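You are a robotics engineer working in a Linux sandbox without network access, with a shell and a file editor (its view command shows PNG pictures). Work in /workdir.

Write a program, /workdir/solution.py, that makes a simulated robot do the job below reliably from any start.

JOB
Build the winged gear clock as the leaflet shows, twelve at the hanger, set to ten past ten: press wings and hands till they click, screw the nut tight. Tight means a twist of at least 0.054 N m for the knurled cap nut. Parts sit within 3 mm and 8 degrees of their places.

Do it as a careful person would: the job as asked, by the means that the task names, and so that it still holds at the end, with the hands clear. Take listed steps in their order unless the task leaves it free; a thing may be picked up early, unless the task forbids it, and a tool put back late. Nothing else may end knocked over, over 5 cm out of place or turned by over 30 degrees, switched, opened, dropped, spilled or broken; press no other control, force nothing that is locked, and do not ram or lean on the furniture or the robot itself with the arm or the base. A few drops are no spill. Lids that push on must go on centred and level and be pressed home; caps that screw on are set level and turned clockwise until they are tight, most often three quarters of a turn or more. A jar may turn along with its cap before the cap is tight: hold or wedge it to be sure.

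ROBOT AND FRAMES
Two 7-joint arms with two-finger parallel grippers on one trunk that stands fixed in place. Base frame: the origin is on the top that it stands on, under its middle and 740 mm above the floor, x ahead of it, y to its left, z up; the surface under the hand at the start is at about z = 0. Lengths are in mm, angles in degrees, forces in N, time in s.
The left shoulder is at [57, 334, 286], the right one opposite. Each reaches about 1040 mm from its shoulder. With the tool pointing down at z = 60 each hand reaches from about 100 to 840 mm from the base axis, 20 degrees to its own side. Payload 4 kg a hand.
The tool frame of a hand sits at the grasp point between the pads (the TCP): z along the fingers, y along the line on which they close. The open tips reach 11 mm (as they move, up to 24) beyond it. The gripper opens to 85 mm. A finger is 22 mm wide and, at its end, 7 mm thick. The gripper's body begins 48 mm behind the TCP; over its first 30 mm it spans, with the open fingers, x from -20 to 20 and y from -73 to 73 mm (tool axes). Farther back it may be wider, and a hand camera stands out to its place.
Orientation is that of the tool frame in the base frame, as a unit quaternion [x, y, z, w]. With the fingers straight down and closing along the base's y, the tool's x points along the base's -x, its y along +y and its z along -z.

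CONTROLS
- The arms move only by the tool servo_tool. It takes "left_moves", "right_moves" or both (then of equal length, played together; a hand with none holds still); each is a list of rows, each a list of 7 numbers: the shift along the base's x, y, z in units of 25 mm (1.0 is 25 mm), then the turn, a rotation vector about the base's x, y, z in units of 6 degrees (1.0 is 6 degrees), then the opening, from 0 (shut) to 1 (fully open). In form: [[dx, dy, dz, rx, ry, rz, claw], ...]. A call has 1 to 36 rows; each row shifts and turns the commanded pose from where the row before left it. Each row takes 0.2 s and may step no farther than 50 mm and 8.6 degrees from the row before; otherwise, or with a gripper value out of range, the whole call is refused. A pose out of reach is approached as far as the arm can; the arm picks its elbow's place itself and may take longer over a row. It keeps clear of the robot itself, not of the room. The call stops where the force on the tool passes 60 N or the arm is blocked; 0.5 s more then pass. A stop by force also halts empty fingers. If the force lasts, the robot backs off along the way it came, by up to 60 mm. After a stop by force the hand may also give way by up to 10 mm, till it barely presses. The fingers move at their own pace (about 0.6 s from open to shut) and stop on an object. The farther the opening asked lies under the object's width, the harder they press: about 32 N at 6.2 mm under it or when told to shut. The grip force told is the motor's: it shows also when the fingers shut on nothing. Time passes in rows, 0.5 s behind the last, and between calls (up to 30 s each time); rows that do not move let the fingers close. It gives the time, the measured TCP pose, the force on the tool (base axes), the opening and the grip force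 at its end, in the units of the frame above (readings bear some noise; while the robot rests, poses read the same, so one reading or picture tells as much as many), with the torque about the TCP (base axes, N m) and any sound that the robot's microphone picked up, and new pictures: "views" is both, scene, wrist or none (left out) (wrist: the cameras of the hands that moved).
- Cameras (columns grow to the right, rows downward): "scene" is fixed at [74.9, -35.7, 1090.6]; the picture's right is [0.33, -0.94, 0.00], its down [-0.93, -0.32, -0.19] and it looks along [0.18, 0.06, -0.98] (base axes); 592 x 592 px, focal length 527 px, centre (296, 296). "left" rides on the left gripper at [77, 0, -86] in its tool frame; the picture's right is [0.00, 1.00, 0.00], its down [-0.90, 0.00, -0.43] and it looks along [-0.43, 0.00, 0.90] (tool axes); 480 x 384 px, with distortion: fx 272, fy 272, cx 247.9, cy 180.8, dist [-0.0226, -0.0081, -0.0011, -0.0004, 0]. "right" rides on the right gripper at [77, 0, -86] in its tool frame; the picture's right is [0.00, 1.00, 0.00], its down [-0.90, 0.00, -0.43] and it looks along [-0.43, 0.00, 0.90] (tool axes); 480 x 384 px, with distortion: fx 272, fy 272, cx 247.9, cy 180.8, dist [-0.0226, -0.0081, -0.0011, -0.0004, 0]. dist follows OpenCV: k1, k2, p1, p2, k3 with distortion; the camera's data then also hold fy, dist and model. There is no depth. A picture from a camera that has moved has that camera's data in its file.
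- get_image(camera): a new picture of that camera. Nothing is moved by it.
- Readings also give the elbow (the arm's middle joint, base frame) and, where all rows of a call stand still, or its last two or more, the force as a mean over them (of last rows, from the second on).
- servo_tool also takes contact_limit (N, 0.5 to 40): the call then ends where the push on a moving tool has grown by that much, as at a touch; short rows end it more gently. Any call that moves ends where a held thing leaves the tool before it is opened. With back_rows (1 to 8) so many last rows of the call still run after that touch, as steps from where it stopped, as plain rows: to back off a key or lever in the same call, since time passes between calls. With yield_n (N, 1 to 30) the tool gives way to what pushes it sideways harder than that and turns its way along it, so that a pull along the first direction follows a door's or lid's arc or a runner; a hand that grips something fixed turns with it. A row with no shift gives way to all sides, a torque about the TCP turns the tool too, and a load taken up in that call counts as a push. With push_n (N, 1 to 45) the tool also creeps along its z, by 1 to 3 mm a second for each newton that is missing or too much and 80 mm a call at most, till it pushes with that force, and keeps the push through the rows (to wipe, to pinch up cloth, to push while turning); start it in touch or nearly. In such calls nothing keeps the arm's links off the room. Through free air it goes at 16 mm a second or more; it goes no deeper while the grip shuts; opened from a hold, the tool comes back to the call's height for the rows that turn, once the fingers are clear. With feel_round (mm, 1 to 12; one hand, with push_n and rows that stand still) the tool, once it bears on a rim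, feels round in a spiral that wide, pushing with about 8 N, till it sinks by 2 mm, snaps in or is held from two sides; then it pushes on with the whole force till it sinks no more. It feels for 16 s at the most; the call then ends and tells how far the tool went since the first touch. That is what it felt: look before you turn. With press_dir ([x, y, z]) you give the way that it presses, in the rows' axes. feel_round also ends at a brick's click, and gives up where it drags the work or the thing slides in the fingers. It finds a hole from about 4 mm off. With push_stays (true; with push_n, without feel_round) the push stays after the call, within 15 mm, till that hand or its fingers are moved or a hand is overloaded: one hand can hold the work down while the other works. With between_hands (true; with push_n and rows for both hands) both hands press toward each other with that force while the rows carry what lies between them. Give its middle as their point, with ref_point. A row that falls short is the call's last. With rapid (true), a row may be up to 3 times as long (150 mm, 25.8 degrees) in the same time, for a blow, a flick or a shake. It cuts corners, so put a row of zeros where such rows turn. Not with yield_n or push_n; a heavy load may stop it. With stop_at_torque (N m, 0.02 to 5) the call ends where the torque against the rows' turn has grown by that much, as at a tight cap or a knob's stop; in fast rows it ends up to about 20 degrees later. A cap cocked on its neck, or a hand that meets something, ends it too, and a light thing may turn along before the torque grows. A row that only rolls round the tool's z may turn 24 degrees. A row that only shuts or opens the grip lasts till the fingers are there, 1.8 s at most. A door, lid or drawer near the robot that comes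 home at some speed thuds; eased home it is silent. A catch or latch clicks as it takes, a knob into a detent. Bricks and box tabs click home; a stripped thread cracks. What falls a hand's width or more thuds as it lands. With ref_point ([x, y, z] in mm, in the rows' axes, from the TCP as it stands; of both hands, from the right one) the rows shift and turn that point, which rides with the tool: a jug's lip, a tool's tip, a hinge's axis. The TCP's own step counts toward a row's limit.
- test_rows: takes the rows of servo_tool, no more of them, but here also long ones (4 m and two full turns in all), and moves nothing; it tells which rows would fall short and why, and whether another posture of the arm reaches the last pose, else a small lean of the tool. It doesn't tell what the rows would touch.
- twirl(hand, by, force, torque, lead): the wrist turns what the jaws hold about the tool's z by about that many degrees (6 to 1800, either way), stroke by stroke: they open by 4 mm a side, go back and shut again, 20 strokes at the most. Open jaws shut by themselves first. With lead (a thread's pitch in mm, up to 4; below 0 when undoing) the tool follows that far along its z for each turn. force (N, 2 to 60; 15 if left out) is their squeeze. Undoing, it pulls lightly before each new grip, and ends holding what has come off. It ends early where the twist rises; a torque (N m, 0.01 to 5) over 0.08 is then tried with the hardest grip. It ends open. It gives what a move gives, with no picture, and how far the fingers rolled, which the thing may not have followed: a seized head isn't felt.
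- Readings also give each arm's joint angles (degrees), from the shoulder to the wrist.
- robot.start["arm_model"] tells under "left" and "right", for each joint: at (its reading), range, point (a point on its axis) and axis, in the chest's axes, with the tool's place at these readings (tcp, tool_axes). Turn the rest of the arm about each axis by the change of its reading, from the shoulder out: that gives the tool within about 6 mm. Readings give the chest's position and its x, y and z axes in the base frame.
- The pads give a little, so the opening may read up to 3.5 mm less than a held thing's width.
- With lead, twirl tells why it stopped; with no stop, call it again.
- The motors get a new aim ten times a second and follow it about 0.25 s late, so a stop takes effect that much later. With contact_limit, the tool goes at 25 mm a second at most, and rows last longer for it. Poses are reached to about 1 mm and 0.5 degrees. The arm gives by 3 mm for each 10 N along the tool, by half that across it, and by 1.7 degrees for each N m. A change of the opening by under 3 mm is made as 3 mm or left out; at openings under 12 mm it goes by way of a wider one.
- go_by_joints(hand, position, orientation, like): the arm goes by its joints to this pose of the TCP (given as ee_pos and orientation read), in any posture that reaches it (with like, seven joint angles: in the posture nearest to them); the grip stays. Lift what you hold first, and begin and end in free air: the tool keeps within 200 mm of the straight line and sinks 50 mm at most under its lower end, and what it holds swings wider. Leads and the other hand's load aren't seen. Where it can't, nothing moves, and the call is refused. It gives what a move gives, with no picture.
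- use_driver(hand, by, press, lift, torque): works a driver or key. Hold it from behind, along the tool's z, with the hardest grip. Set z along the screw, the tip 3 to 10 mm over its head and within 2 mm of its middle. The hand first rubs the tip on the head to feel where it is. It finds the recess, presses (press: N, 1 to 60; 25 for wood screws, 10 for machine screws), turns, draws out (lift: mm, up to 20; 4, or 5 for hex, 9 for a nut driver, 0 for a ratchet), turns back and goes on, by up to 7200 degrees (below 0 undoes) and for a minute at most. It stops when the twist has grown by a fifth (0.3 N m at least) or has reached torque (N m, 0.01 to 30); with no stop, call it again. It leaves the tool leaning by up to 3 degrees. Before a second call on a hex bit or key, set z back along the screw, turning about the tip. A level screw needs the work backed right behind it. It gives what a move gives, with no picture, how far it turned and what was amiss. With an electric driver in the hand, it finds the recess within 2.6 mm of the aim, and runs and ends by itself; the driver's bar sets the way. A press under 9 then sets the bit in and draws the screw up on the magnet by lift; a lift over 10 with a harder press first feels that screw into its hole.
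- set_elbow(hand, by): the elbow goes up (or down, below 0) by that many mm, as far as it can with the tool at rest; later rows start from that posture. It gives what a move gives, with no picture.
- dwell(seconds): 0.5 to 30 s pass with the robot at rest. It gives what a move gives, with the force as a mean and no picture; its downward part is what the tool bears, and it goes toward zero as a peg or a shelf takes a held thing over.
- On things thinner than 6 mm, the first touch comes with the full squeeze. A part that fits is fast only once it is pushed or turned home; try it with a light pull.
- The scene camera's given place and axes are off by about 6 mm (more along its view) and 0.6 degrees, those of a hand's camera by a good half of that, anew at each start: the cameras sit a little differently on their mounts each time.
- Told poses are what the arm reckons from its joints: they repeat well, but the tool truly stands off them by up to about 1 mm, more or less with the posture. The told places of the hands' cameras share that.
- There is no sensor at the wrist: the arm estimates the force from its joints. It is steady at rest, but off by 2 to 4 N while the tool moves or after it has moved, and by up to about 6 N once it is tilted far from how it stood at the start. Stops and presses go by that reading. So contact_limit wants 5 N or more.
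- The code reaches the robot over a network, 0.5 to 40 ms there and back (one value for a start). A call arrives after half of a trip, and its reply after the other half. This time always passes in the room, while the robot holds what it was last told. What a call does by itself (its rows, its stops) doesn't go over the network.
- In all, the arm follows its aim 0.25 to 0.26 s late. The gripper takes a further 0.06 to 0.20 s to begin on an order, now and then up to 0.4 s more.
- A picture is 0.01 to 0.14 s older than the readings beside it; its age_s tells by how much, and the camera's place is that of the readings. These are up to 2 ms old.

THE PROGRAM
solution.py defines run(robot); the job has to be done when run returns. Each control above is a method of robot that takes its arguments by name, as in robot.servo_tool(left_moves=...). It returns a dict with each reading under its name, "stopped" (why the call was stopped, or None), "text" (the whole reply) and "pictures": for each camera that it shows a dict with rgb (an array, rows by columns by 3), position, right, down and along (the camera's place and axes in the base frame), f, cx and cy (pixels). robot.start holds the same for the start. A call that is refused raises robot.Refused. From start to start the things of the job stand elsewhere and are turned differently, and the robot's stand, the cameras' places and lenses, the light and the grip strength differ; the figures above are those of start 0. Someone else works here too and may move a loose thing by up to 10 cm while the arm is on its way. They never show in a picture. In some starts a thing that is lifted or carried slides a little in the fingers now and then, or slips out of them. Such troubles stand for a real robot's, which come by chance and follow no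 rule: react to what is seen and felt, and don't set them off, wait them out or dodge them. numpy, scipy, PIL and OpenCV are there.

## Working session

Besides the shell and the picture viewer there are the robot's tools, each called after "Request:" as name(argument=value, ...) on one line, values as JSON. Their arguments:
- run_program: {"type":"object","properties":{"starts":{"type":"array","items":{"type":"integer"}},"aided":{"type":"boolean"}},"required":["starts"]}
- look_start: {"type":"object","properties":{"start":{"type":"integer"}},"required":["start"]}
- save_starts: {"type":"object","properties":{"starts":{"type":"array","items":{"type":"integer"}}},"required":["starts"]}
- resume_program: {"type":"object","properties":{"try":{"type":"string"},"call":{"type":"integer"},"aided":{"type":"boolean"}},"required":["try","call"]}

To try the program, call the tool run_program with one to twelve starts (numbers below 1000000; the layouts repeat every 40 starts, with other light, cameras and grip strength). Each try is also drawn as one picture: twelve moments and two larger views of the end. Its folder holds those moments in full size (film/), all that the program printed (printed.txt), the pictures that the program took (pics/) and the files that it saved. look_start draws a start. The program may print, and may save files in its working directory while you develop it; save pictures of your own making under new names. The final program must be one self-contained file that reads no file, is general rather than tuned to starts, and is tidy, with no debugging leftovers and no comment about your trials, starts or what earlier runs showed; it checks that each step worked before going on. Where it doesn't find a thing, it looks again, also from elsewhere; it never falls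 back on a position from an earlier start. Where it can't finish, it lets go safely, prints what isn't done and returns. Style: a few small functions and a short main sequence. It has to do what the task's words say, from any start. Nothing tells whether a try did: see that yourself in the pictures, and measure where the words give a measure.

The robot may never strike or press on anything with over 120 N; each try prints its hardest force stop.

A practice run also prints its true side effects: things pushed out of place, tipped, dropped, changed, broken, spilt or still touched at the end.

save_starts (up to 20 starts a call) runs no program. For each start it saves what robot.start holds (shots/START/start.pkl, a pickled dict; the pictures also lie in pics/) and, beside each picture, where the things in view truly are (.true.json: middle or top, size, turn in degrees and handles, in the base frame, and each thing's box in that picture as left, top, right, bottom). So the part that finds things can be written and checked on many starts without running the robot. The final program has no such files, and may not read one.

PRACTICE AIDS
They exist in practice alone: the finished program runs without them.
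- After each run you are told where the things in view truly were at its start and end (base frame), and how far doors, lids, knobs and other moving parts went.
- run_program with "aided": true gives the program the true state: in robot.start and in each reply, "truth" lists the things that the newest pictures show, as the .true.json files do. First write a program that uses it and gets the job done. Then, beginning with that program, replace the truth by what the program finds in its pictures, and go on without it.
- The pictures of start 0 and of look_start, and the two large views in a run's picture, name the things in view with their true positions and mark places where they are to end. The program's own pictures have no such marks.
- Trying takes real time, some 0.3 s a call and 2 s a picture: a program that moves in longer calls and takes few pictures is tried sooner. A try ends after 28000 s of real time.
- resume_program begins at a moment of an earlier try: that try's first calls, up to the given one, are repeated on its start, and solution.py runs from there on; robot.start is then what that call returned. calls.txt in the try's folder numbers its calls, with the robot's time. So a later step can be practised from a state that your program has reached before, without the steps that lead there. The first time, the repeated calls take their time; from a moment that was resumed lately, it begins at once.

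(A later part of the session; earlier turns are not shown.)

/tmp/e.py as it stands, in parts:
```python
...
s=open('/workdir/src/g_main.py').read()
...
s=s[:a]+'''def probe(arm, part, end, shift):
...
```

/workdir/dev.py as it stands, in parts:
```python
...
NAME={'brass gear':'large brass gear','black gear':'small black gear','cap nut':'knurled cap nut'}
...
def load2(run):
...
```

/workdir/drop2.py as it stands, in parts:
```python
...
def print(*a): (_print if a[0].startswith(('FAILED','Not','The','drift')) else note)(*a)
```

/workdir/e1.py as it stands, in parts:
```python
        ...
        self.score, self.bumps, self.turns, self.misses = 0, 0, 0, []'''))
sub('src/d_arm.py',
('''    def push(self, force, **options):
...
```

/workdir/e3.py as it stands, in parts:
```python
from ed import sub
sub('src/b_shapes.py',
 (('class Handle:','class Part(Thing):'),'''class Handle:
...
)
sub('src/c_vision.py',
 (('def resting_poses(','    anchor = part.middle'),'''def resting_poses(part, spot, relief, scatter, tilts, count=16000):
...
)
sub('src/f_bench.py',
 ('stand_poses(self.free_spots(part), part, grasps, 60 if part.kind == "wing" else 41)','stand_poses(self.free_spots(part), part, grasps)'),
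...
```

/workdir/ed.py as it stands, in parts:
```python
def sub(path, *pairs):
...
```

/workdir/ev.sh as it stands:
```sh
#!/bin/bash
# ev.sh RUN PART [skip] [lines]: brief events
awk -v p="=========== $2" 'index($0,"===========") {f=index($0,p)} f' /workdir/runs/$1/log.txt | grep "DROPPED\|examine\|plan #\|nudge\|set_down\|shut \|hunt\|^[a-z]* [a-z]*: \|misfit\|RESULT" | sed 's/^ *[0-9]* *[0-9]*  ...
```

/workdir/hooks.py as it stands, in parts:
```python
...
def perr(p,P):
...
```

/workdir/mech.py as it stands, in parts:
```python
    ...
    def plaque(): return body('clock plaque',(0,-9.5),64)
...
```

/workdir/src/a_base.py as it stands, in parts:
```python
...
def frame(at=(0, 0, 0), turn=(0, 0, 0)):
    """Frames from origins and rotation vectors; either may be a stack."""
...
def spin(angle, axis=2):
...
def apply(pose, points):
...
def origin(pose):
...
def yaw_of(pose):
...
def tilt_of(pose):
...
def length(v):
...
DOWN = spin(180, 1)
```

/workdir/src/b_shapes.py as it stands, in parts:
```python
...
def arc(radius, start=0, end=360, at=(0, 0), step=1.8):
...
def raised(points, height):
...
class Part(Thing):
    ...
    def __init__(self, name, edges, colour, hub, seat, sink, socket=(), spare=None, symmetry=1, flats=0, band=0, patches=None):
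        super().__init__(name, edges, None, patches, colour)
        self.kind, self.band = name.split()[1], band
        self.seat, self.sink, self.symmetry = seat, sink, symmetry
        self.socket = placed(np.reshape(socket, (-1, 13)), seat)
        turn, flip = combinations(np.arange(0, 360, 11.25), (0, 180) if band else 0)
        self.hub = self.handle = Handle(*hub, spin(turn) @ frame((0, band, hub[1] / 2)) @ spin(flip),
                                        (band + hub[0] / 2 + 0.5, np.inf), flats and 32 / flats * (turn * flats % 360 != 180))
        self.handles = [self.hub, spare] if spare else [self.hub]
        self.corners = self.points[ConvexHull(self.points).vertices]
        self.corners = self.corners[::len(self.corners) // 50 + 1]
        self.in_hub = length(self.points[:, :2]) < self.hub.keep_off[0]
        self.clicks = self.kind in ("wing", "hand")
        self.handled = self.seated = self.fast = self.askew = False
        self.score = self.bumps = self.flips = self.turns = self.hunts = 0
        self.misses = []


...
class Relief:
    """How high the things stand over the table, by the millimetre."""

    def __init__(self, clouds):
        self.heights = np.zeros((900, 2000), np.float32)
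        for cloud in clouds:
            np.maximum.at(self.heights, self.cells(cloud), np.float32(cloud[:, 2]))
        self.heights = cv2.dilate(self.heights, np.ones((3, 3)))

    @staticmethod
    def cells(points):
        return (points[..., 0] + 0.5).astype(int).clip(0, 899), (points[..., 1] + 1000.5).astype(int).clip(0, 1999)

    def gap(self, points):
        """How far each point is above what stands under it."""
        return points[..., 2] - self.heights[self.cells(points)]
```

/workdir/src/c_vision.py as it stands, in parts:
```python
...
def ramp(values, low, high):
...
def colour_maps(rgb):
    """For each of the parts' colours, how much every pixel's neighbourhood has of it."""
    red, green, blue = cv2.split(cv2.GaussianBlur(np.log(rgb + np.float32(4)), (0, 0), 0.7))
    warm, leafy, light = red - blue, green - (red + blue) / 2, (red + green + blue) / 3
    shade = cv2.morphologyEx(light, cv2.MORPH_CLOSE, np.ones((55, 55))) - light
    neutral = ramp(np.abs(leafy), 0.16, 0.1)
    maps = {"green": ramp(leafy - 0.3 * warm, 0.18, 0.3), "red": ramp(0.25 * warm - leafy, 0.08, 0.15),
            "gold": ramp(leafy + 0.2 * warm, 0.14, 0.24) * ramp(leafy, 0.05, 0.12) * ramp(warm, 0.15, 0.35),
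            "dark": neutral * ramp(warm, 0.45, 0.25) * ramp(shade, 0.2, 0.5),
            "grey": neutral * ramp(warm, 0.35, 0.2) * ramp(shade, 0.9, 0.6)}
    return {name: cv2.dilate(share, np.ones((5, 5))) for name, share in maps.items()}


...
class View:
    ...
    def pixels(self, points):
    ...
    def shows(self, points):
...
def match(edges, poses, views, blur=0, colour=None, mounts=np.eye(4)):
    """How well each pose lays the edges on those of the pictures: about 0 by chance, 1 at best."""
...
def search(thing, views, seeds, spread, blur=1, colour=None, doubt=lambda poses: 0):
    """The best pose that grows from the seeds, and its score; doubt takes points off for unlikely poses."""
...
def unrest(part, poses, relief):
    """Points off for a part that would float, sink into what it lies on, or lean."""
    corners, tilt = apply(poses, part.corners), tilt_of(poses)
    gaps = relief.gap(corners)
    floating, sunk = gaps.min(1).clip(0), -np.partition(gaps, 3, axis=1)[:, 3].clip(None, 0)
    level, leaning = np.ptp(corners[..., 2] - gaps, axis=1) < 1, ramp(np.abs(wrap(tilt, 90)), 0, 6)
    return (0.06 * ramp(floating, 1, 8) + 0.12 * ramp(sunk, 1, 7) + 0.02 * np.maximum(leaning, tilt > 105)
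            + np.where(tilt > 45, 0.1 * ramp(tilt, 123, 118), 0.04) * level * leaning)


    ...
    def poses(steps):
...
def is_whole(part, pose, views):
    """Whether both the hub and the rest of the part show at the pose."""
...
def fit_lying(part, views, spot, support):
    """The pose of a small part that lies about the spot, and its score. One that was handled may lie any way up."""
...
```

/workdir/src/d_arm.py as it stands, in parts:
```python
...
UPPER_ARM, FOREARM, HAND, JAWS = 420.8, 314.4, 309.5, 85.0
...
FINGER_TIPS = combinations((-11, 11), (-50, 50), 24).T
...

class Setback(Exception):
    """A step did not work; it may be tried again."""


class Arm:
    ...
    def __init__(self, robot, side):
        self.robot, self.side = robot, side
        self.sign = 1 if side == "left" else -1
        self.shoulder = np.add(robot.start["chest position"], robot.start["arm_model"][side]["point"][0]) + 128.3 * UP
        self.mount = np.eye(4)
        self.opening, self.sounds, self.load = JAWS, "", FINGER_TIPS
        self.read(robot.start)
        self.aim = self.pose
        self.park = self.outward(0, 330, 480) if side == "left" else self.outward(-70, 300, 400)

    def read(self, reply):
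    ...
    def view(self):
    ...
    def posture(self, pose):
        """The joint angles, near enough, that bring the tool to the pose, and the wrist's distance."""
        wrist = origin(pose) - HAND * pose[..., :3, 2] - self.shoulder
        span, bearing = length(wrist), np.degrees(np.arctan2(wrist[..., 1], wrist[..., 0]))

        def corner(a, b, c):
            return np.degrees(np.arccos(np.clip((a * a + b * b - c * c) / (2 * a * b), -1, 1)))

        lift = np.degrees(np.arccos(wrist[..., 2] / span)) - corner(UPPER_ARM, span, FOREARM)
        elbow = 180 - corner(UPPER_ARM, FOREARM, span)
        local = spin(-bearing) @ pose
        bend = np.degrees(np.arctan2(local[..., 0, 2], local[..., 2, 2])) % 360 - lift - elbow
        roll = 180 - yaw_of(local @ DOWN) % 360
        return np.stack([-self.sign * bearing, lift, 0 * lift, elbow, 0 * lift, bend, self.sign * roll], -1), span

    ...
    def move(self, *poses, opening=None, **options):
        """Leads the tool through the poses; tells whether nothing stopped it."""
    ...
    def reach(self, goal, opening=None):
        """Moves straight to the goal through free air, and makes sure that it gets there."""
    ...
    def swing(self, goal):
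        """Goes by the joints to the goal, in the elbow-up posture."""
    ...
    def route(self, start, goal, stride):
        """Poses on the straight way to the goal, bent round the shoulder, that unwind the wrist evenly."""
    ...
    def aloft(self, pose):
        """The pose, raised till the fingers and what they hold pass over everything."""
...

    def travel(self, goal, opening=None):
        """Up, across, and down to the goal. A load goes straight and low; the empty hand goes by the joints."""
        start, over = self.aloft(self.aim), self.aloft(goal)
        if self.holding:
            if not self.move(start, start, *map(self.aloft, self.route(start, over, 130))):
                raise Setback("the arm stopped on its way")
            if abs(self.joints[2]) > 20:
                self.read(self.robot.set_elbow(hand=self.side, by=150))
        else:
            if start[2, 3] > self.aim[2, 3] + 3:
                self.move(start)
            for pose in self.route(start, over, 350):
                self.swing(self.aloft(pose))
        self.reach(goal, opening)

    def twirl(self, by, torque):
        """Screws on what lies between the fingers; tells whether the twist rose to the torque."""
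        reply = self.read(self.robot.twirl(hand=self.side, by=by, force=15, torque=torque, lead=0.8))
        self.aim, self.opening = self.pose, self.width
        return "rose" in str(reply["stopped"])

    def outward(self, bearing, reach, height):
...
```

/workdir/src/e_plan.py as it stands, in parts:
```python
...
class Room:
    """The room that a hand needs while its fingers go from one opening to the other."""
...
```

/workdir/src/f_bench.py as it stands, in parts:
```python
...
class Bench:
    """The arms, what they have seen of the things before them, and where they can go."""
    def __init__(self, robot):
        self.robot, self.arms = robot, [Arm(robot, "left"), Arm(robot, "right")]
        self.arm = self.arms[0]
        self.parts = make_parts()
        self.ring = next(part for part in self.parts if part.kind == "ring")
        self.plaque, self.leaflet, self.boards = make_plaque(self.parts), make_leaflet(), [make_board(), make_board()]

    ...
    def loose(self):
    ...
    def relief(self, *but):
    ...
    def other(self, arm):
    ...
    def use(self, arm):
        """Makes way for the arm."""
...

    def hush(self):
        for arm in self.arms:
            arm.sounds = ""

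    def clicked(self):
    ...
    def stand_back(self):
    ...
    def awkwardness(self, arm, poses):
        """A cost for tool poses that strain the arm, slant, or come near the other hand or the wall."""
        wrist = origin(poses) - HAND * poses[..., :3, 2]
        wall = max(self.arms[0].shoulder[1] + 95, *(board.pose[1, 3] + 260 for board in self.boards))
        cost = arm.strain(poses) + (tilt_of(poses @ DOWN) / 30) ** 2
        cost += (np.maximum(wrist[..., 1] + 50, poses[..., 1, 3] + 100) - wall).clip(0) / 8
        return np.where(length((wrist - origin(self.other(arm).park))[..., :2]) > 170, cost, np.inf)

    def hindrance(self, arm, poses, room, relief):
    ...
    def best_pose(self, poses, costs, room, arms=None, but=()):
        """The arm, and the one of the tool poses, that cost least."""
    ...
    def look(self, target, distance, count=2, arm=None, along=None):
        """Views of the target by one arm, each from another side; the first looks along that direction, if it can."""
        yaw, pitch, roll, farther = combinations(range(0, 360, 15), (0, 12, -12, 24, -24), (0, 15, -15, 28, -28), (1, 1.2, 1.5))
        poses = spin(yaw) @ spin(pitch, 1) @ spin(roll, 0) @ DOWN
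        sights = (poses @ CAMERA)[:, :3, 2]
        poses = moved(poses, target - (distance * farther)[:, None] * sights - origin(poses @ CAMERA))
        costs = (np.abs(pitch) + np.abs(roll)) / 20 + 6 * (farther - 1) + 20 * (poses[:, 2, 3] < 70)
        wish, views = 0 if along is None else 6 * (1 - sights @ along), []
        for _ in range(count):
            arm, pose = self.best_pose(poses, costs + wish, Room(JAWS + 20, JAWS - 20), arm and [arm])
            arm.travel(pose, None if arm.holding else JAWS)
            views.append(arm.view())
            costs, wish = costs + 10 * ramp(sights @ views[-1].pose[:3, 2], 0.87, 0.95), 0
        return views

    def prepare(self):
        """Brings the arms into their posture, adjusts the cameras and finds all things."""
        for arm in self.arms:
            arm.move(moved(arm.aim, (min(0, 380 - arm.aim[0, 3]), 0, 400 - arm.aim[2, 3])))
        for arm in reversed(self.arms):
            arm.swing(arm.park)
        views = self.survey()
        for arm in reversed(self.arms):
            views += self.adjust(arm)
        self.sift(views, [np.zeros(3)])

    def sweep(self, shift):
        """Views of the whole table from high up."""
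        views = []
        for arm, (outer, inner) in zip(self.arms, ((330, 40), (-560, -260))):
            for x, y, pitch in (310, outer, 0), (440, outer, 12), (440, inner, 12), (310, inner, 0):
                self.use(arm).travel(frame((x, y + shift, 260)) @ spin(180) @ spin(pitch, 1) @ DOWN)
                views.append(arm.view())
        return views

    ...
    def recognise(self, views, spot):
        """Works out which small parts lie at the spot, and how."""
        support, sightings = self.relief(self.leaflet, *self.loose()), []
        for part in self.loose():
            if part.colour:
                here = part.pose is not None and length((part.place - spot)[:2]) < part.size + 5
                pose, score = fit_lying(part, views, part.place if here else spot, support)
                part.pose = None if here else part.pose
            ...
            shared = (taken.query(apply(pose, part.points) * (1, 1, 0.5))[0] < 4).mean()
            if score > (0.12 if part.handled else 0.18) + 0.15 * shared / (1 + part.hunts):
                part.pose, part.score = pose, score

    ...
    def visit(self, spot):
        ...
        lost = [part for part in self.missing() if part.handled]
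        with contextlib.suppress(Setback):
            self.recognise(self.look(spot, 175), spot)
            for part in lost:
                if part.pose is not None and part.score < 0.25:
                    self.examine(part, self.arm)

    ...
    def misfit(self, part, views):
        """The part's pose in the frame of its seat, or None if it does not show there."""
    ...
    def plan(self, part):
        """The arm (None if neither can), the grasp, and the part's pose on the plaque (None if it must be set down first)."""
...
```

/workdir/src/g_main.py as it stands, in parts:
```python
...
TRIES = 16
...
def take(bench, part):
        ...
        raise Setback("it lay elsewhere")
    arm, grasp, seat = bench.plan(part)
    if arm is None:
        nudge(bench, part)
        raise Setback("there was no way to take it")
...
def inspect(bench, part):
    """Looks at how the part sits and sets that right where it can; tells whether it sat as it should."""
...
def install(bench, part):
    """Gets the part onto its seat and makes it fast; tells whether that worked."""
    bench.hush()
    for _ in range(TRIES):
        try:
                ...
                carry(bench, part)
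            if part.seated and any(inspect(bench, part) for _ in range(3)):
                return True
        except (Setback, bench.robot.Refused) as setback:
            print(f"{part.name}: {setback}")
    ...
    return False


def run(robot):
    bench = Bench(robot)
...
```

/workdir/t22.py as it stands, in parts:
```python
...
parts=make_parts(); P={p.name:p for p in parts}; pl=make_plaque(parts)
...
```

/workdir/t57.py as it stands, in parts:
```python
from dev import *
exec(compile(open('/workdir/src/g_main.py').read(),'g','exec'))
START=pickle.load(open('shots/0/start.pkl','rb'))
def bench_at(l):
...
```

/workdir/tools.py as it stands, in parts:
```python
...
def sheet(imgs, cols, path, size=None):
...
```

```bash
cd /workdir; ./ev.sh 023_start734 "hour hand" 1 40 | cut -c1-200; echo; ./ev.sh 023_start740 "minute hand" 1 40 | cut -c1-200
```

```text
examine #143 left 0.43 [ 267. -197.8 12.7] tilt 0 t0/0 y-1 | plan left lean -0 seat | shut 16.5 | shut 0.0 | DROPPED hour hand
shut 0.0 | hour hand: it has slipped out of the fingers
hunt hour hand near [364.7 24.6 105.8] | examine #152 left 0.36 [286.6 49. 33.7] tilt 11 t11/7 y0 | plan left lean -0 seat | shut 16.8 | shut 0.0 | DROPPED hour hand
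shut 0.0 | hour hand: it has slipped out of the fingers
hunt hour hand near [295.7 -2.2 107.4] | examine #161 left 0.28 [371.2 31.5 8.6] tilt 90 t90/90 y-0 | examine #165 left 0.28 [371. 31.5 8.1] tilt 90 t90/90 y-0 | plan NONE | nudge  | shut 0.0 | hour h
examine #169 left 0.31 [372.5 28.7 8.2] tilt 90 t90/90 y-0 | plan NONE | nudge  | shut 0.0 | hour hand: there was no way to take it
examine #173 left 0.24 [369. 32.8 7.2] tilt 124 t124/129 y-0 | plan NONE | nudge  | shut 0.0 | hour hand: there was no way to take it
examine #177 gone | hunt hour hand near [363. 43.2 7.2] | examine #185 left 0.17 [368.9 30.4 12.5] tilt 9 t9/180 y-0 | hour hand: it lay elsewhere
examine #189 left 0.16 [368.8 30.7 13.3] tilt 5 t5/180 y-0 | plan NONE | nudge  | shut 0.0 | hour hand: there was no way to take it
examine #193 left 0.18 [368.7 30.6 11.5] tilt 153 t153/180 y-0 | plan left lean 135 STAGE | shut 0.0 | hour hand: it is not in the fingers
examine #198 gone | hunt hour hand near [368.6 30.6 11.2] | examine #220 gone | examine #226 gone | examine #236 gone | examine #248 right 0.14 [ 446.3 -293.7 14.2] tilt 114 t114/180 y-0 | hour hand: 
examine #252 gone | hunt hour hand near [ 446.3 -293.7 14.2] | examine #260 right 0.14 [ 448. -270.6 12.6] tilt 115 t115/180 y-0 | hour hand: it lay elsewhere
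examine #264 gone | hunt hour hand near [ 448. -270.6 12.6] | examine #272 gone | examine #330 gone | examine #338 gone | examine #346 gone | examine #364 gone | examine #380 gone | examine #390 gone 
hunt hour hand near [297.5 100.2 13. ] | examine #418 gone | hour hand: it found no way there; nothing moved
hunt hour hand near [297.5 100.2 13. ] | examine #451 gone | examine #461 gone | examine #497 gone | examine #505 gone | examine #511 gone | examine #521 gone | examine #547 gone | examine #553 gone |

examine #204 right 0.42 [ 372.8 -535. 12.4] tilt 0 t0/0 y0 | plan right lean -0 seat | shut 14.0 | shut 0.0 | DROPPED minute hand
shut 0.0 | minute hand: it has slipped out of the fingers
hunt minute hand near [ 273.5 -225.4 106.7] | examine #213 left 0.43 [ 239.6 -139.7 4.8] tilt 0 t0/0 y-0 | plan left lean -0 seat | shut 14.0 | shut 0.0 | DROPPED minute hand
shut 0.0 | minute hand: it has slipped out of the fingers
hunt minute hand near [ 294.2 -208. 107.3] | examine #222 gone | examine #228 left 0.25 [ 300.3 -250.1 40.6] tilt 49 t49/49 y-10 | examine #232 right 0.28 [ 299.5 -249.9 39.9] tilt 53 t53/49 y-10 | pl
examine #237 left 0.44 [336.8 -2. 12.7] tilt 0 t0/0 y-0 | plan left lean -0 seat | shut 14.0 | shut 0.0 | DROPPED minute hand
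shut 0.0 | minute hand: it has slipped out of the fingers
hunt minute hand near [ 342.1 -213.8 106. ] | examine #248 left 0.32 [ 231.1 -248.6 32.5] tilt 8 t8/7 y1 | plan left lean 5 STAGE SPARE | shut 0.0 | minute hand: it is not in the fingers
examine #253 left 0.33 [ 229.1 -246.5 33.1] tilt 6 t6/7 y0 | plan left lean 5 STAGE SPARE | shut 0.0 | minute hand: it is not in the fingers
examine #258 left 0.32 [ 229.4 -247.1 32.7] tilt 8 t8/7 y0 | plan left lean 5 STAGE SPARE | shut 0.0 | minute hand: it is not in the fingers
examine #263 left 0.34 [ 228.7 -247.2 32.9] tilt 9 t9/7 y-0 | plan left lean 5 STAGE SPARE | shut 0.0 | minute hand: it is not in the fingers
examine #268 left 0.32 [ 229. -248.6 33. ] tilt 8 t8/8 y0 | plan left lean 5 STAGE SPARE | shut 0.0 | minute hand: it is not in the fingers
examine #273 left 0.30 [ 228.6 -249.1 33.8] tilt 20 t20/21 y0 | plan NONE | nudge  | shut 0.0 | minute hand: there was no way to take it
examine #277 left 0.29 [ 232.4 -251.3 33.3] tilt 24 t24/25 y-1 | plan NONE | nudge  | shut 0.0 | minute hand: there was no way to take it
examine #281 left 0.18 [ 233.2 -209. 28.4] tilt 149 t149/33 y-1 | plan NONE | nudge  | shut 0.0 | minute hand: there was no way to take it
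examine #285 left 0.27 [ 233.5 -209.3 32.7] tilt 33 t33/34 y-1 | plan right lean -10 STAGE SPARE | minute hand: the fingers met something
examine #290 right 0.26 [ 232.8 -209.1 32.6] tilt 36 t36/34 y-2 | plan right lean -10 STAGE SPARE | nudge  | shut 0.0 | minute hand: the fingers met something
examine #295 gone | hunt minute hand near [ 238.7 -219.4 32.5] | examine #309 gone | examine #319 gone | examine #327 gone | examine #335 gone | examine #349 gone | examine #355 gone | examine #371 go
hunt minute hand near [ 272.4 -252.1 12.9] | examine #483 gone | examine #493 gone | examine #507 right 0.16 [ 244.7 -212. 33. ] tilt 26 t26/24 y-1 | examine #511 gone | hunt minute hand near [ 244.7 
examine #593 right 0.16 [ 428.8 -607.4 8.3] tilt 119 t119/24 y-55 | plan right lean 125 STAGE | shut 0.0 | minute hand: it is not in the fingers
examine #598 right 0.13 [ 438.9 -587.6 25.1] tilt 117 t117/24 y162 | plan right lean 95 STAGE | shut 0.0 | minute hand: it is not in the fingers
examine #603 right 0.18 [ 430.9 -585.6 8.5] tilt 116 t116/24 y-54 | plan right lean -0 STAGE SPARE | shut 0.0 | minute hand: it is not in the fingers
examine #608 right 0.17 [ 430. -588.1 8.4] tilt 117 t117/24 y-55 | plan right lean -0 STAGE SPARE | shut 0.0 | minute hand: it is not in the fingers
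examine #613 gone | hunt minute hand near [ 430. -588.3 8. ] | examine #637 right 0.16 [ 252.4 -169. 26.6] tilt 0 t0/24 y78 | minute hand: it lay elsewhere
examine #641 gone | hunt minute hand near [ 252.4 -169. 26.6] | examine #649 gone | examine #665 right 0.16 [ 306.4 -264.4 30.7] tilt 0 t0/24 y67 | minute hand: it lay elsewhere
RESULT minute hand False 4301 s dropped 3
```

```bash
cd /workdir; cat > t60.py <<'E'
from dev import *
ims=[]
for a in sys.argv[1:]:
    run,name,ns=a.split(':'); L=load2(run); name=NAME.get(name,name)
    for n in map(int,ns.split(',')):
        l=L[n]; im=l['view'].rgb[:,:,::-1]; im=np.uint8(255*(im/255)**.75).copy()
        t=l['T'][name]; uv=l['view'].pixels(np.array([t['centre']],float))[0]
        im=cv2.warpAffine(im,np.array([[2,0,160-2*uv[0]],[0,2,160-2*uv[1]]],float),(320,320),flags=cv2.INTER_CUBIC)
        cv2.putText(im,'%s #%d t%d'%(run[-3:],n,t['tilt']),(4,16),0,.55,(0,0,255),2); ims.append(im)
sheet(ims,4,'v/a.png')
E
timeout 300 python t60.py "023_start753:black gear:43,44,45,46" "023_start734:hour hand:162,163,186,187" "023_start740:minute hand:245,246,282,283"; awk '/=========== minute/{f=1} f' runs/023_start726/log.txt | grep -v "travel #\|see_plaque\|recognise" | sed -n 1,60p | grep -B14 -m1 "examine #20[0-3]" | cut -c1-150
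```

```text
(no output)
```

View /workdir/v/a.png

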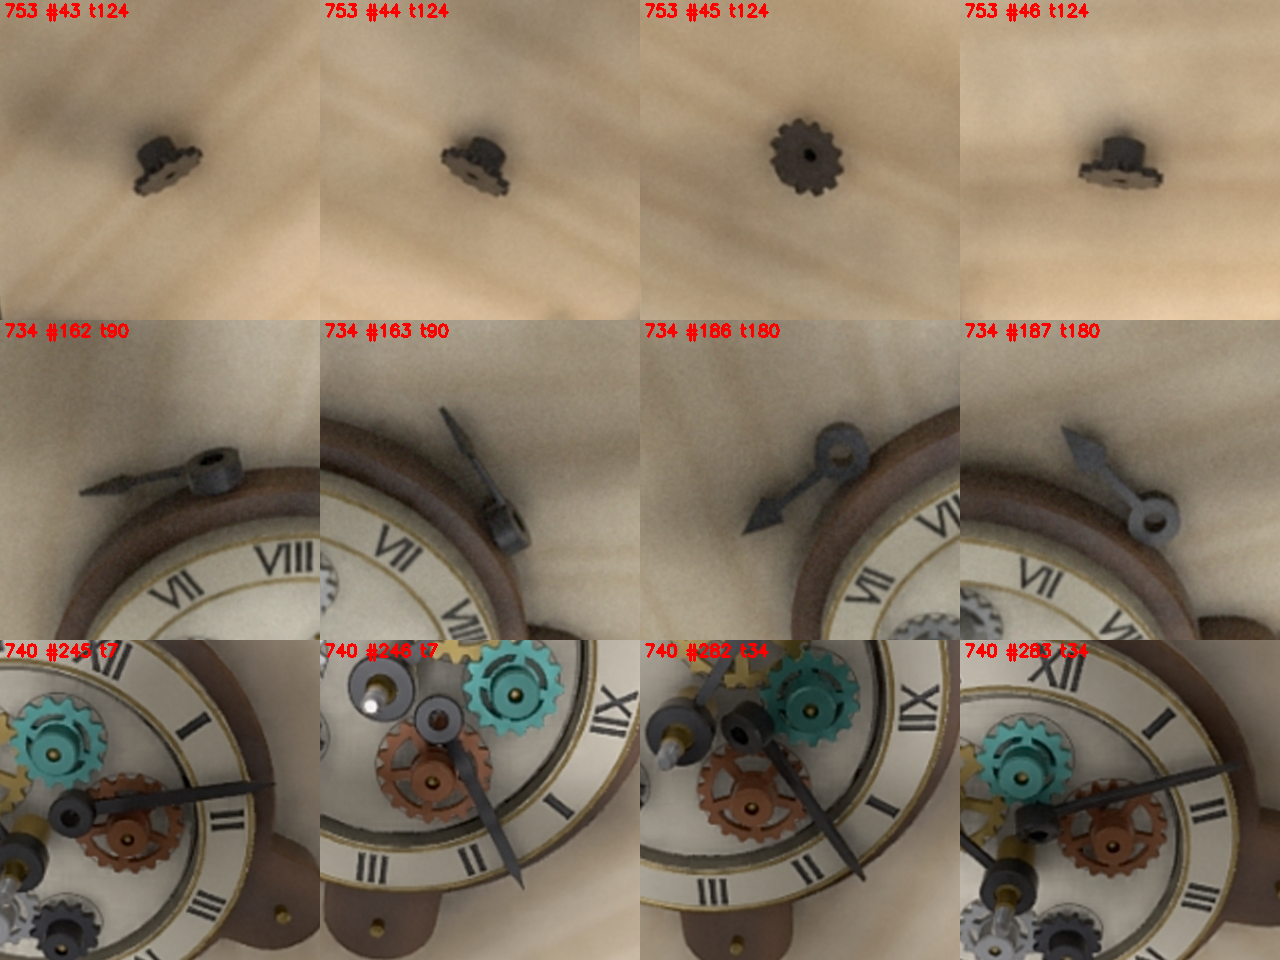

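```bash
cd /workdir; cat > t61.py <<'E'
from t57 import *
import re
def chan(rgb):
    red, green, blue = cv2.split(cv2.GaussianBlur(np.log(rgb + np.float32(4)), (0, 0), 0.7))
    warm, leafy, light = red - blue, green - (red + blue) / 2, (red + green + blue) / 3
    return warm,leafy,cv2.morphologyEx(light, cv2.MORPH_CLOSE, np.ones((55, 55))) - light
L=load2('023_start753')
for n in 43,44,45,46:
    v=L[n]['view']; u=v.pixels(np.array([L[n]['T']['small black gear']['centre']],float))[0].astype(int); w,l,s=chan(v.rgb); box=np.s_[u[1]-20:u[1]+20,u[0]-20:u[0]+20]; m=s[box]>0.7
    print(n,'warm',np.percentile(w[box][m],(10,50,90)),'leafy',np.percentile(l[box][m],(10,50,90)),'shade',np.percentile(s[box][m],(10,50,90)),'table warm',np.median(w))
for run in '023_start753','023_start734','023_start740','023_start744':
    L=load2(run); v=L[9]['view']; P=L[20]['poses']['plaque']; pts=apply(P,raised(arc(81,200,340),17.5)); pts=pts[v.shows(pts)]; u=v.pixels(pts).astype(int); w,l,s=chan(v.rgb)
    print(run,'plaque wood',[np.percentile(c[u[:,1],u[:,0]],(10,50,90)) for c in (w,l,s)],np.median(w))
for r in sorted(glob.glob('runs/023*')):
    t=open(r+'/log.txt').read().split('\n'); out=[]
    for i,l in enumerate(t):
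        if 'examine #' in l and 'gone' not in l:
            tilt=re.search(r'/(\d+) y',l); rest='\n'.join(t[i+1:i+7])
            if 'SPARE' in t[i+1] and part.endswith('hand'):
                f=re.search(r'8\} (touch)? off \[(.*?)\]',rest); s=re.search(r'shut ([\d.]+)',rest); out.append('t%s %s z%s w%s'%(tilt and tilt[1],f and f[1],f and f[2].split()[-1],s and s[1]))
        if '=====' in l: part=l.strip()
    print(r[-3:],'; '.join(out))
E
timeout 500 python t61.py; for r in runs/023*; do grep -v "travel #\|recognise\|see_plaque\|move #\|plan #\|  take $\|visit" $r/log.txt | awk -v r=${r#runs/023_start} '/examine #/{ if(d){print r,last,"->",$0; d=0}; last=$0} / nudge $/{d=1}' | sed 's/ *[0-9]* *[0-9]* *examine #[0-9]*/ /g; s/tilt [0-9]* err [^]]*\] t[0-9]*//g; s/left//g; s/right//g; s/ y[-0-9]*//g; s/  */ /g' | cut -c1-110; done | grep -v "^721\|^734\|^740" | head -30
```

```text
43 warm [0.22 0.42 0.53] leafy [-0.02  0.03  0.06] shade [0.77 1.22 1.7 ] table warm 0.41654944
44 warm [0.2  0.41 0.51] leafy [-0.01  0.02  0.05] shade [0.81 1.19 1.66] table warm 0.41157103
45 warm [0.3  0.34 0.5 ] leafy [-0.02  0.    0.04] shade [1.08 1.3  1.42] table warm 0.4416039
46 warm [0.17 0.4  0.51] leafy [-0.02  0.03  0.05] shade [0.76 1.27 1.65] table warm 0.40988445
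023_start753 plaque wood [array([0.33, 0.5 , 0.57]), array([-0.03, -0.03, -0.02]), array([0.33, 0.73, 0.94])] 0.41930604
023_start734 plaque wood [array([0.28, 0.33, 0.48]), array([-0.05, -0.04, -0.02]), array([0.35, 0.59, 0.7 ])] 0.30602884
023_start740 plaque wood [array([0.06, 0.22, 0.32]), array([-0.06, -0.04, -0.03]), array([0.37, 0.6 , 0.77])] 0.14953828
023_start744 plaque wood [array([0.26, 0.35, 0.4 ]), array([-0.04, -0.02, -0.01]), array([0.57, 0.75, 0.81])] 0.23114824
721 t91 None z0.6 w2.0; t177 None z1.7 w3.5
723 t159 touch z4.7 w0.0; t160 touch z4.7 w0.0; t160 touch z5.2 wNone; t160 touch z5.1 w0.0; t90 None z0.5 w2.1
726 t1 None z0.2 w0.0; t1 None z0.4 w0.0; t6 None z0.2 w0.0; t5 None z0.3 w4.5
729 t13 None z0.4 w4.5
732 
734 
737 t90 None z0.8 w2.0; t180 None z0.4 w3.3; t178 None zNone wNone; t178 None zNone wNone; t178 None zNone wNone; t178 None zNone wNone; t178 None zNone wNone
740 t7 None z2. w0.0; t7 None z1.9 w0.0; t7 None z2. w0.0; t7 None z1. w0.0; t8 None z2.4 w0.0; t34 touch z5.4 wNone; t34 touch z5.7 w0.0; t24 None z0. w0.0; t24 None z-0.2 w0.0
744 t170 None z-0.5 w4.8
747 t165 None z0.9 w12.0
750 t172 None z-0.1 w0.0; t174 None z0.3 w4.9
753 
723 0.40 [ 396.7 -214.4 4.6] /0 -> 0.40 [ 401.5 -188.4 4.4] /0
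723 0.28 [ 303.7 -286.2 28.6] /160 -> 0.26 [ 301.4 -284.2 28.8] /176
726 0.30 [ 363. -283.2 34.1] /25 -> 0.31 [ 365. -280. 33.] /6
747 0.25 [ 218.6 -256.3 32.2] /158 -> 0.29 [ 215.5 -263.5 32.2] /161
747 0.29 [ 215.5 -263.5 32.2] /161 -> 0.31 [ 215.6 -263.4 32.2] /160
747 0.31 [ 215.6 -263.4 32.2] /160 -> 0.27 [ 214.7 -260.2 30.8] /160
747 0.27 [ 214.7 -260.2 30.8] /160 -> 0.29 [ 214.8 -260.4 30.7] /161
747 0.29 [ 214.8 -260.4 30.7] /161 -> 0.28 [ 214.4 -259.7 30.5] /161
747 0.28 [ 214.4 -259.7 30.5] /161 -> 0.24 [ 207.5 -252.3 35.8] /165
750 0.34 [366.1 -47. 3.1] /174 -> 0.36 [393.3 -50. 3. ] /174
750 0.36 [393.3 -50. 3. ] /174 -> 0.28 [386.7 -56.4 3. ] /174
```

```bash
cd /workdir; cp -r src src_old9; cat > e4.py <<'E'
from ed import sub
sub('src/b_shapes.py',
 ('''        self.heights = cv2.dilate(self.heights, np.ones((3, 3)))
''','''        self.heights = cv2.dilate(self.heights, np.ones((3, 3)))
        self.cores = cv2.erode(self.heights, np.ones((7, 7)))
'''),
 ('    """How high the things stand over the table, by the millimetre."""','    """How high the things stand over the table, by the millimetre; the cores leave out their rims."""'),
)
sub('src/c_vision.py',
 ('neutral * ramp(warm, 0.45, 0.25) * ramp(shade, 0.2, 0.5)','neutral * ramp(warm - 0.4 * (shade - 0.8).clip(0), 0.45, 0.25) * ramp(shade, 0.2, 0.5)'),
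 ('''    gaps = relief.gap(corners)
    floating, sunk = gaps.min(1).clip(0), -np.partition(gaps, 3, axis=1)[:, 3].clip(None, 0)
''','''    gaps, depths = relief.gap(corners), relief.cores[relief.cells(corners)] - corners[..., 2]
    floating, sunk = gaps.min(1), np.partition(depths, -4, axis=1)[:, -4]
'''),
)
sub('src/d_arm.py',
 ('''class Setback(Exception):''','''def wrist_of(pose):
    return origin(pose) - HAND * pose[..., :3, 2]


class Setback(Exception):'''),
 ('''        self.opening, self.sounds, self.load = JAWS, "", FINGER_TIPS
''','''        self.opening, self.sounds, self.load, self.shunned = JAWS, "", FINGER_TIPS, []
'''),
 ('wrist = origin(pose) - HAND * pose[..., :3, 2] - self.shoulder','wrist = wrist_of(pose) - self.shoulder'),
 (('    def travel(','    def twirl('),'''    def travel(self, goal, opening=None):
        """Up, across, and down to the goal. A load goes straight and low. The empty hand goes by the joints,
        and shuns a place that it could not get to."""
        start, over = self.aloft(self.aim), self.aloft(goal)
        if self.holding:
            if not self.move(start, start, *map(self.aloft, self.route(start, over, 130))):
                raise Setback("the arm stopped on its way")
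            if abs(self.joints[2]) > 20:
                self.read(self.robot.set_elbow(hand=self.side, by=150))
            return self.reach(goal, opening)
        try:
            if start[2, 3] > self.aim[2, 3] + 3:
                self.move(start)
            for pose in self.route(start, over, 350):
                self.swing(self.aloft(pose))
            self.reach(goal, opening)
        except (Setback, self.robot.Refused) as setback:
            self.shunned.append(wrist_of(goal))
            raise Setback(setback) from None

'''),
)
sub('src/f_bench.py',
 ('''        self.arm = self.arms[0]
''','''        self.arm, self.stirred = self.arms[0], False
'''),
 ('''    def hush(self):
        for arm in self.arms:
            arm.sounds = ""
''','''    def start_afresh(self):
        for arm in self.arms:
            arm.sounds, arm.shunned = "", []
'''),
 ('''        wrist = origin(poses) - HAND * poses[..., :3, 2]
        wall =''','''        wrist = wrist_of(poses)
        wall ='''),
 ('''        return np.where(length((wrist - origin(self.other(arm).park))[..., :2]) > 170, cost, np.inf)
''','''        for place, radius in [(origin(self.other(arm).park), 170)] + [(place, 50) for place in arm.shunned]:
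            cost = np.where(length((wrist - place)[..., :2]) > radius, cost, np.inf)
        return cost
'''),
 ('''        for _ in range(count):
            arm, pose = self.best_pose(poses, costs + wish, Room(JAWS + 20, JAWS - 20), arm and [arm])
            arm.travel(pose, None if arm.holding else JAWS)
            views.append(arm.view())
            costs, wish = costs + 10 * ramp(sights @ views[-1].pose[:3, 2], 0.87, 0.95), 0
        return views
''','''        for _ in range(count + 4):
            with contextlib.suppress(Setback):
                chosen, pose = self.best_pose(poses, costs + wish, Room(JAWS + 20, JAWS - 20), arm and [arm])
                chosen.travel(pose, None if chosen.holding else JAWS)
                views.append(chosen.view())
                arm, costs, wish = chosen, costs + 10 * ramp(sights @ views[-1].pose[:3, 2], 0.87, 0.95), 0
            if len(views) == count:
                return views
        raise Setback("the camera can't get there")
'''),
 ('''        for arm in reversed(self.arms):
            arm.swing(arm.park)
''','''        for arm in reversed(self.arms):
            with contextlib.suppress(Setback, self.robot.Refused):
                arm.swing(arm.park)
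'''),
 ('''                self.use(arm).travel(frame((x, y + shift, 260)) @ spin(180) @ spin(pitch, 1) @ DOWN)
                views.append(arm.view())
''','''                with contextlib.suppress(Setback):
                    self.use(arm).travel(frame((x, y + shift, 260)) @ spin(180) @ spin(pitch, 1) @ DOWN)
                views.append(arm.view())
'''),
 ('0.15 * shared / (1 + part.hunts):','0.15 * shared ** (1 + part.hunts):'),
)
sub('src/g_main.py',
 ('    bench.hush()\n','    bench.start_afresh()\n'),
 ('''    arm, grasp, seat = bench.plan(part)
    if arm is None:''','''    arm, grasp, seat = bench.plan(part)
    bench.stirred |= length(part.place - bench.plaque.place) < 85
    if arm is None:'''),
 (('def run(robot):',None),'''def build(bench):
    """Installs the parts in their order. If one had to be fetched off the clock, those that only lie on it are checked again."""
    bench.prepare()
    if all(install(bench, part) for part in bench.parts) and bench.stirred:
        for part in bench.parts:
            if not part.fast:
                install(bench, part)


def run(robot):
    bench = Bench(robot)
    try:
        build(bench)
    except (Setback, robot.Refused) as setback:
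        print(setback)
    bench.stand_back()
    undone = [part.name for part in bench.parts if not part.done or part.askew]
    print("Not done: " + ", ".join(undone) if undone else "The clock is built.")
'''),
 ('''    bench.start_afresh()
    for _ in range(TRIES):''','''    bench.start_afresh()
    for _ in range(TRIES):'''),
 ('''            if part.seated and any(inspect(bench, part) for _ in range(3)):
                return True
''','''            part.done = part.seated and any(inspect(bench, part) for _ in range(3))
            if part.done:
                return True
'''),
 ('''    bench.start_afresh()
''','''    bench.start_afresh()
    part.done = False
'''),
)
sub('src/b_shapes.py',('self.handled = self.seated = self.fast = self.askew = False','self.handled = self.seated = self.fast = self.done = self.askew = False'))
E
python e4.py; cat > t62.py <<'E'
from t57 import *
for run,name,sets in (('023_start753','black gear',[(43,44),(43,44,45,46)]),('023_start734','hour hand',[(174,175,176,177),(186,187),(186,187,188,189),(195,196,197,198)]),('023_start740','minute hand',[(292,293,294,295),(278,279,280,281)]),('023_start721','hour hand',[(266,267,268,269),(483,484,485,486),(499,500,501,502)]),
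   ('022_start711','minute hand',[(245,246),(255,256,257,258)]),('022_start690','verdigris gear',[(133,140,170,191)]),('022_start695','hour hand',[(312,313,314,315)])):
    L=load2(run)
    for ns in sets:
        l=L[ns[-1]]; b=bench_at(l); p=next(p for p in b.parts if p.name==name); t=l['T'][NAME.get(name,name)]; p.pose=None; p.handled=True; p.seated=False
        V=[L[n]['view'] for n in ns]; b.recognise(V,np.array(t['centre'])+(3,-3,0))
        if p.pose is None:
            pose,sc=fit_lying(p,V,np.array(t['centre']),b.relief(b.leaflet,*b.loose())); print(run,name,ns,'NOT FOUND %.2f'%sc,is_whole(p,pose,V),perr(p,pose,l['T'])[0],'%.0f/%d'%(tilt_of(pose),t['tilt'])); continue
        a,g,s=b.plan(p)
        print(run,name,ns,'%.2f'%p.score,perr(p,p.pose,l['T'])[0],'%.0f/%d'%(tilt_of(p.pose),t['tilt']),'| plan',a and (a.side,p.handle is p.hub),flush=True)
E
cat > t63.py <<'E'
from t57 import *
for run in sorted(glob.glob('runs/023*')+glob.glob('runs/020*')):
    try: L=load2(run)
    except Exception as e: print(run,e); continue
    ns=[n for n,l in enumerate(L) if l['name']=='cap nut/inspect'][-2:]
    if not ns: continue
    b=bench_at(L[ns[-1]]); V=[L[n]['view'] for n in ns]; out=[]
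    for p in b.parts:
        if p.kind in('gear','ring') and p.seated:
            m=b.misfit(p,V); out.append(p.name[:4]+(' NONE' if m is None else ' %.1f/%.0f/%.1f%s'%(length(origin(m)[:2]),tilt_of(m),m[2,3],'/y%.0f'%yaw_of(m) if p.band else '')))
    print(run[5:],*out,flush=True)
E
(timeout 560 python t63.py > o63.txt 2>&1 &) ; timeout 550 python t62.py; sleep 60; cat o63.txt
```

```text
023_start753 black gear (43, 44) NOT FOUND 0.11 False [-0.95 -0.15 -0.16] 132/124
023_start753 black gear (43, 44, 45, 46) 0.15 [-0.42 -0.1   1.39] 128/124 | plan ('left', False)
023_start734 hour hand (174, 175, 176, 177) 0.20 [-0.28 -1.14  7.79] 25/180 | plan None
023_start734 hour hand (186, 187) 0.24 [-0.38 -1.39  8.06] 26/180 | plan None
023_start734 hour hand (186, 187, 188, 189) 0.20 [ 0.2  -1.08  7.23] 27/180 | plan None
023_start734 hour hand (195, 196, 197, 198) 0.19 [ 0.37 -1.15  6.89] 27/180 | plan None
023_start740 minute hand (292, 293, 294, 295) 0.26 [-0.5   0.72  0.94] 23/24 | plan ('left', False)
023_start740 minute hand (278, 279, 280, 281) 0.25 [-0.16  0.14  0.83] 33/33 | plan ('right', False)
023_start721 hour hand (266, 267, 268, 269) NOT FOUND 0.30 False [ 0.12 -1.28  2.32] 0/177
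023_start721 hour hand (483, 484, 485, 486) 0.31 [1.24 1.06 2.11] 1/177 | plan None
023_start721 hour hand (499, 500, 501, 502) 0.30 [1.13 0.2  1.59] 175/177 | plan ('right', False)
022_start711 minute hand (245, 246) 0.23 [0.77 0.71 2.72] 107/108 | plan ('left', False)
022_start711 minute hand (255, 256, 257, 258) 0.22 [0.6  0.36 1.94] 108/108 | plan ('left', False)
022_start690 verdigris gear (133, 140, 170, 191) NOT FOUND 0.15 True [-0.09 -1.24  1.39] 94/94
022_start695 hour hand (312, 313, 314, 315) 0.27 [-0.54  0.46 -0.53] 154/166 | plan None
020_start106 stee 1.1/4/1.8 copp 0.3/2/0.2 bras NONE nume 0.5/2/-0.1/y0 blac 0.3/3/0.1 verd 0.8/2/1.0
020_start113 stee 0.6/3/1.3 copp 0.6/1/-0.0 bras NONE nume 1.4/2/-0.3/y-0 blac 0.6/3/-0.8 verd 0.8/1/0.8
020_start115 stee 1.0/3/1.5 copp 0.6/0/0.4 bras 0.6/3/0.7 nume 0.6/1/-0.9/y0 blac 1.2/1/0.4 verd 0.3/1/0.5
020_start116 stee 0.7/2/0.6 copp 1.0/1/0.2 bras NONE nume 0.7/1/-1.0/y-1 blac 0.8/3/-0.2 verd 0.9/1/0.6
020_start86 stee 1.0/2/1.2 copp NONE bras NONE nume 1.0/1/-1.0/y-0 blac 1.1/1/-0.8 verd 1.2/2/1.3
020_start87 stee 0.5/3/1.0 copp 0.6/2/0.4 bras 0.5/1/0.3 nume 0.7/1/-0.7/y-1 blac 0.3/3/-0.5 verd 0.4/3/0.9
020_start89 stee 0.7/1/0.8 copp 1.3/1/0.3 bras NONE nume 0.9/1/-0.4/y0 blac 0.6/1/0.2 verd 1.3/2/0.9
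020_start93 stee 0.2/2/0.9 copp 0.9/0/-0.0 bras 0.4/2/0.8 nume 0.7/1/-1.0/y1 blac 0.8/3/-0.4 verd 0.8/2/0.2
020_start96 stee 0.2/3/1.5 copp 0.7/1/0.3 bras 0.4/1/0.7 nume 0.6/1/-1.0/y-1 blac 0.4/1/0.5 verd 0.1/1/0.5
020_start97 stee 2.2/4/2.3 copp NONE bras NONE nume 1.2/1/-0.9/y-1 blac 2.6/2/0.2 verd 1.4/1/1.9
020_start98 stee 0.4/1/0.9 copp 0.3/2/0.5 bras 0.8/2/1.0 nume 1.5/1/-0.9/y-0 blac 0.4/2/0.3 verd 0.6/0/1.4
023_start721 stee 1.4/1/-0.0 copp 1.4/2/-0.2 bras 1.2/1/0.0 nume 1.1/1/-0.9/y1 blac 1.1/2/-0.5 verd 1.6/2/0.9
023_start723 stee 5.4/3/2.0 copp 3.8/1/0.5 bras NONE nume 3.0/1/-0.8/y-3 blac 5.3/1/0.6 verd 1.9/0/1.4
023_start726 stee 1.0/1/1.2 copp 0.9/1/0.4 bras NONE nume 1.4/1/-1.1/y0 blac NONE verd 1.2/2/1.3
023_start729 stee 1.2/3/0.5 copp 1.2/0/-0.7 bras NONE nume 1.1/1/-0.4/y-0 blac 0.8/1/-0.4 verd 1.2/1/-0.3
023_start737 stee 0.5/1/1.6 copp NONE bras NONE nume 0.5/1/-0.0/y-1 blac 0.6/1/0.3 verd 1.2/1/1.4
023_start744 stee 0.2/3/2.3 copp 1.3/3/0.9 bras 0.7/1/0.6 nume 0.7/1/-1.0/y0 blac 0.2/3/-0.3 verd 0.6/2/0.6
023_start747 stee 0.6/1/1.4 copp NONE bras 0.5/1/0.7 nume 0.8/1/-0.5/y-0 blac 0.7/1/-0.0 verd 0.4/0/0.6
023_start750 stee 0.6/2/1.0 copp 0.3/1/0.4 bras NONE nume 1.1/1/-0.6/y-0 blac 0.2/1/0.5 verd 0.3/2/1.0
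023_start753 stee 0.7/1/0.8 copp 0.8/1/0.5 bras NONE nume 1.0/0/-0.2/y-0 verd 1.1/3/1.3
```

```bash
cd /workdir; cat > t64.py <<'E'
from t57 import *
L=load2('023_start753'); l=L[46]; b=bench_at(l); p=b.parts[6]; p.pose=None; p.handled=True; c=np.array(l['T']['small black gear']['centre']); V=[L[n]['view'] for n in (43,44,45,46)]
pose,sc=fit_lying(p,V,c,b.relief(b.leaflet,*b.loose()))
print(sc,[(match(p.edges,pose[None],[v],0,'dark').round(2),match(p.edges,pose[None],[v],0).round(2)) for v in V])
for run in sorted(glob.glob('runs/023*')+glob.glob('runs/022*')):
    L=load2(run); o=[]
    for n in 2,10,20,25:
        r,g,bl=np.log(L[n]['view'].rgb[340:378,180:300].reshape(-1,3).mean(0)+4); o.append(r-bl)
    w=np.median([np.median(np.log(L[n]['view'].rgb[:200,:,0]+4.)-np.log(L[n]['view'].rgb[:200,:,2]+4.)) for n in range(8,16)])
    print(run[-3:],np.array(o),'%.2f'%w,end=' | ')
E
timeout 550 python t64.py; grep -h "examine.*/124 " runs/023*/log.txt | awk '{print $6}' | tr '\n' ' '
```

```text
0.15327727632334096 [(array([0.1], dtype=float32), array([0.2], dtype=float32)), (array([0.1], dtype=float32), array([0.18], dtype=float32)), (array([0.26], dtype=float32), array([0.31], dtype=float32)), (array([0.11], dtype=float32), array([0.2], dtype=float32))]
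283 [0.18 0.2  0.02 0.24] 0.24 | 459 [0.37 0.35 0.4  0.31] 0.34 | 543 [0.32 0.16 0.29 0.29] 0.33 | 681 [0.29 0.3  0.18 0.23] 0.31 | 686 [ 0.34 -0.    0.25  0.35] 0.35 | 690 [ 0.17 -0.06  0.14  0.32] 0.29 | 695 [0.3  0.2  0.04 0.31] 0.30 | 701 [0.35 0.35 0.22 0.32] 0.35 | 705 [0.26 0.02 0.36 0.38] 0.30 | 708 [0.3  0.29 0.03 0.34] 0.36 | 711 [0.28 0.16 0.16 0.29] 0.27 | 716 [0.32 0.3  0.28 0.38] 0.31 | 721 [0.27 0.29 0.08 0.34] 0.29 | 723 [0.33 0.16 0.24 0.31] 0.30 | 726 [0.32 0.03 0.36 0.08] 0.34 | 729 [0.37 0.22 0.21 0.38] 0.39 | 732 [ 0.37  0.24 -0.1   0.31] 0.30 | 734 [0.28 0.25 0.31 0.27] 0.29 | 737 [0.27 0.26 0.18 0.38] 0.37 | 740 [ 0.28 -0.05 -0.01 -0.11] 0.21 | 744 [ 0.27  0.19 -0.11 -0.08] 0.26 | 747 [0.12 0.05 0.32 0.28] 0.27 | 750 [0.14 0.08 0.27 0.32] 0.29 | 753 [0.38 0.41 0.51 0.09] 0.41 | 0.21 0.42 0.25 0.24 0.24 0.18 0.23 0.20 0.21 0.38 0.22 0.29 0.20 0.25 0.21 0.29 
```

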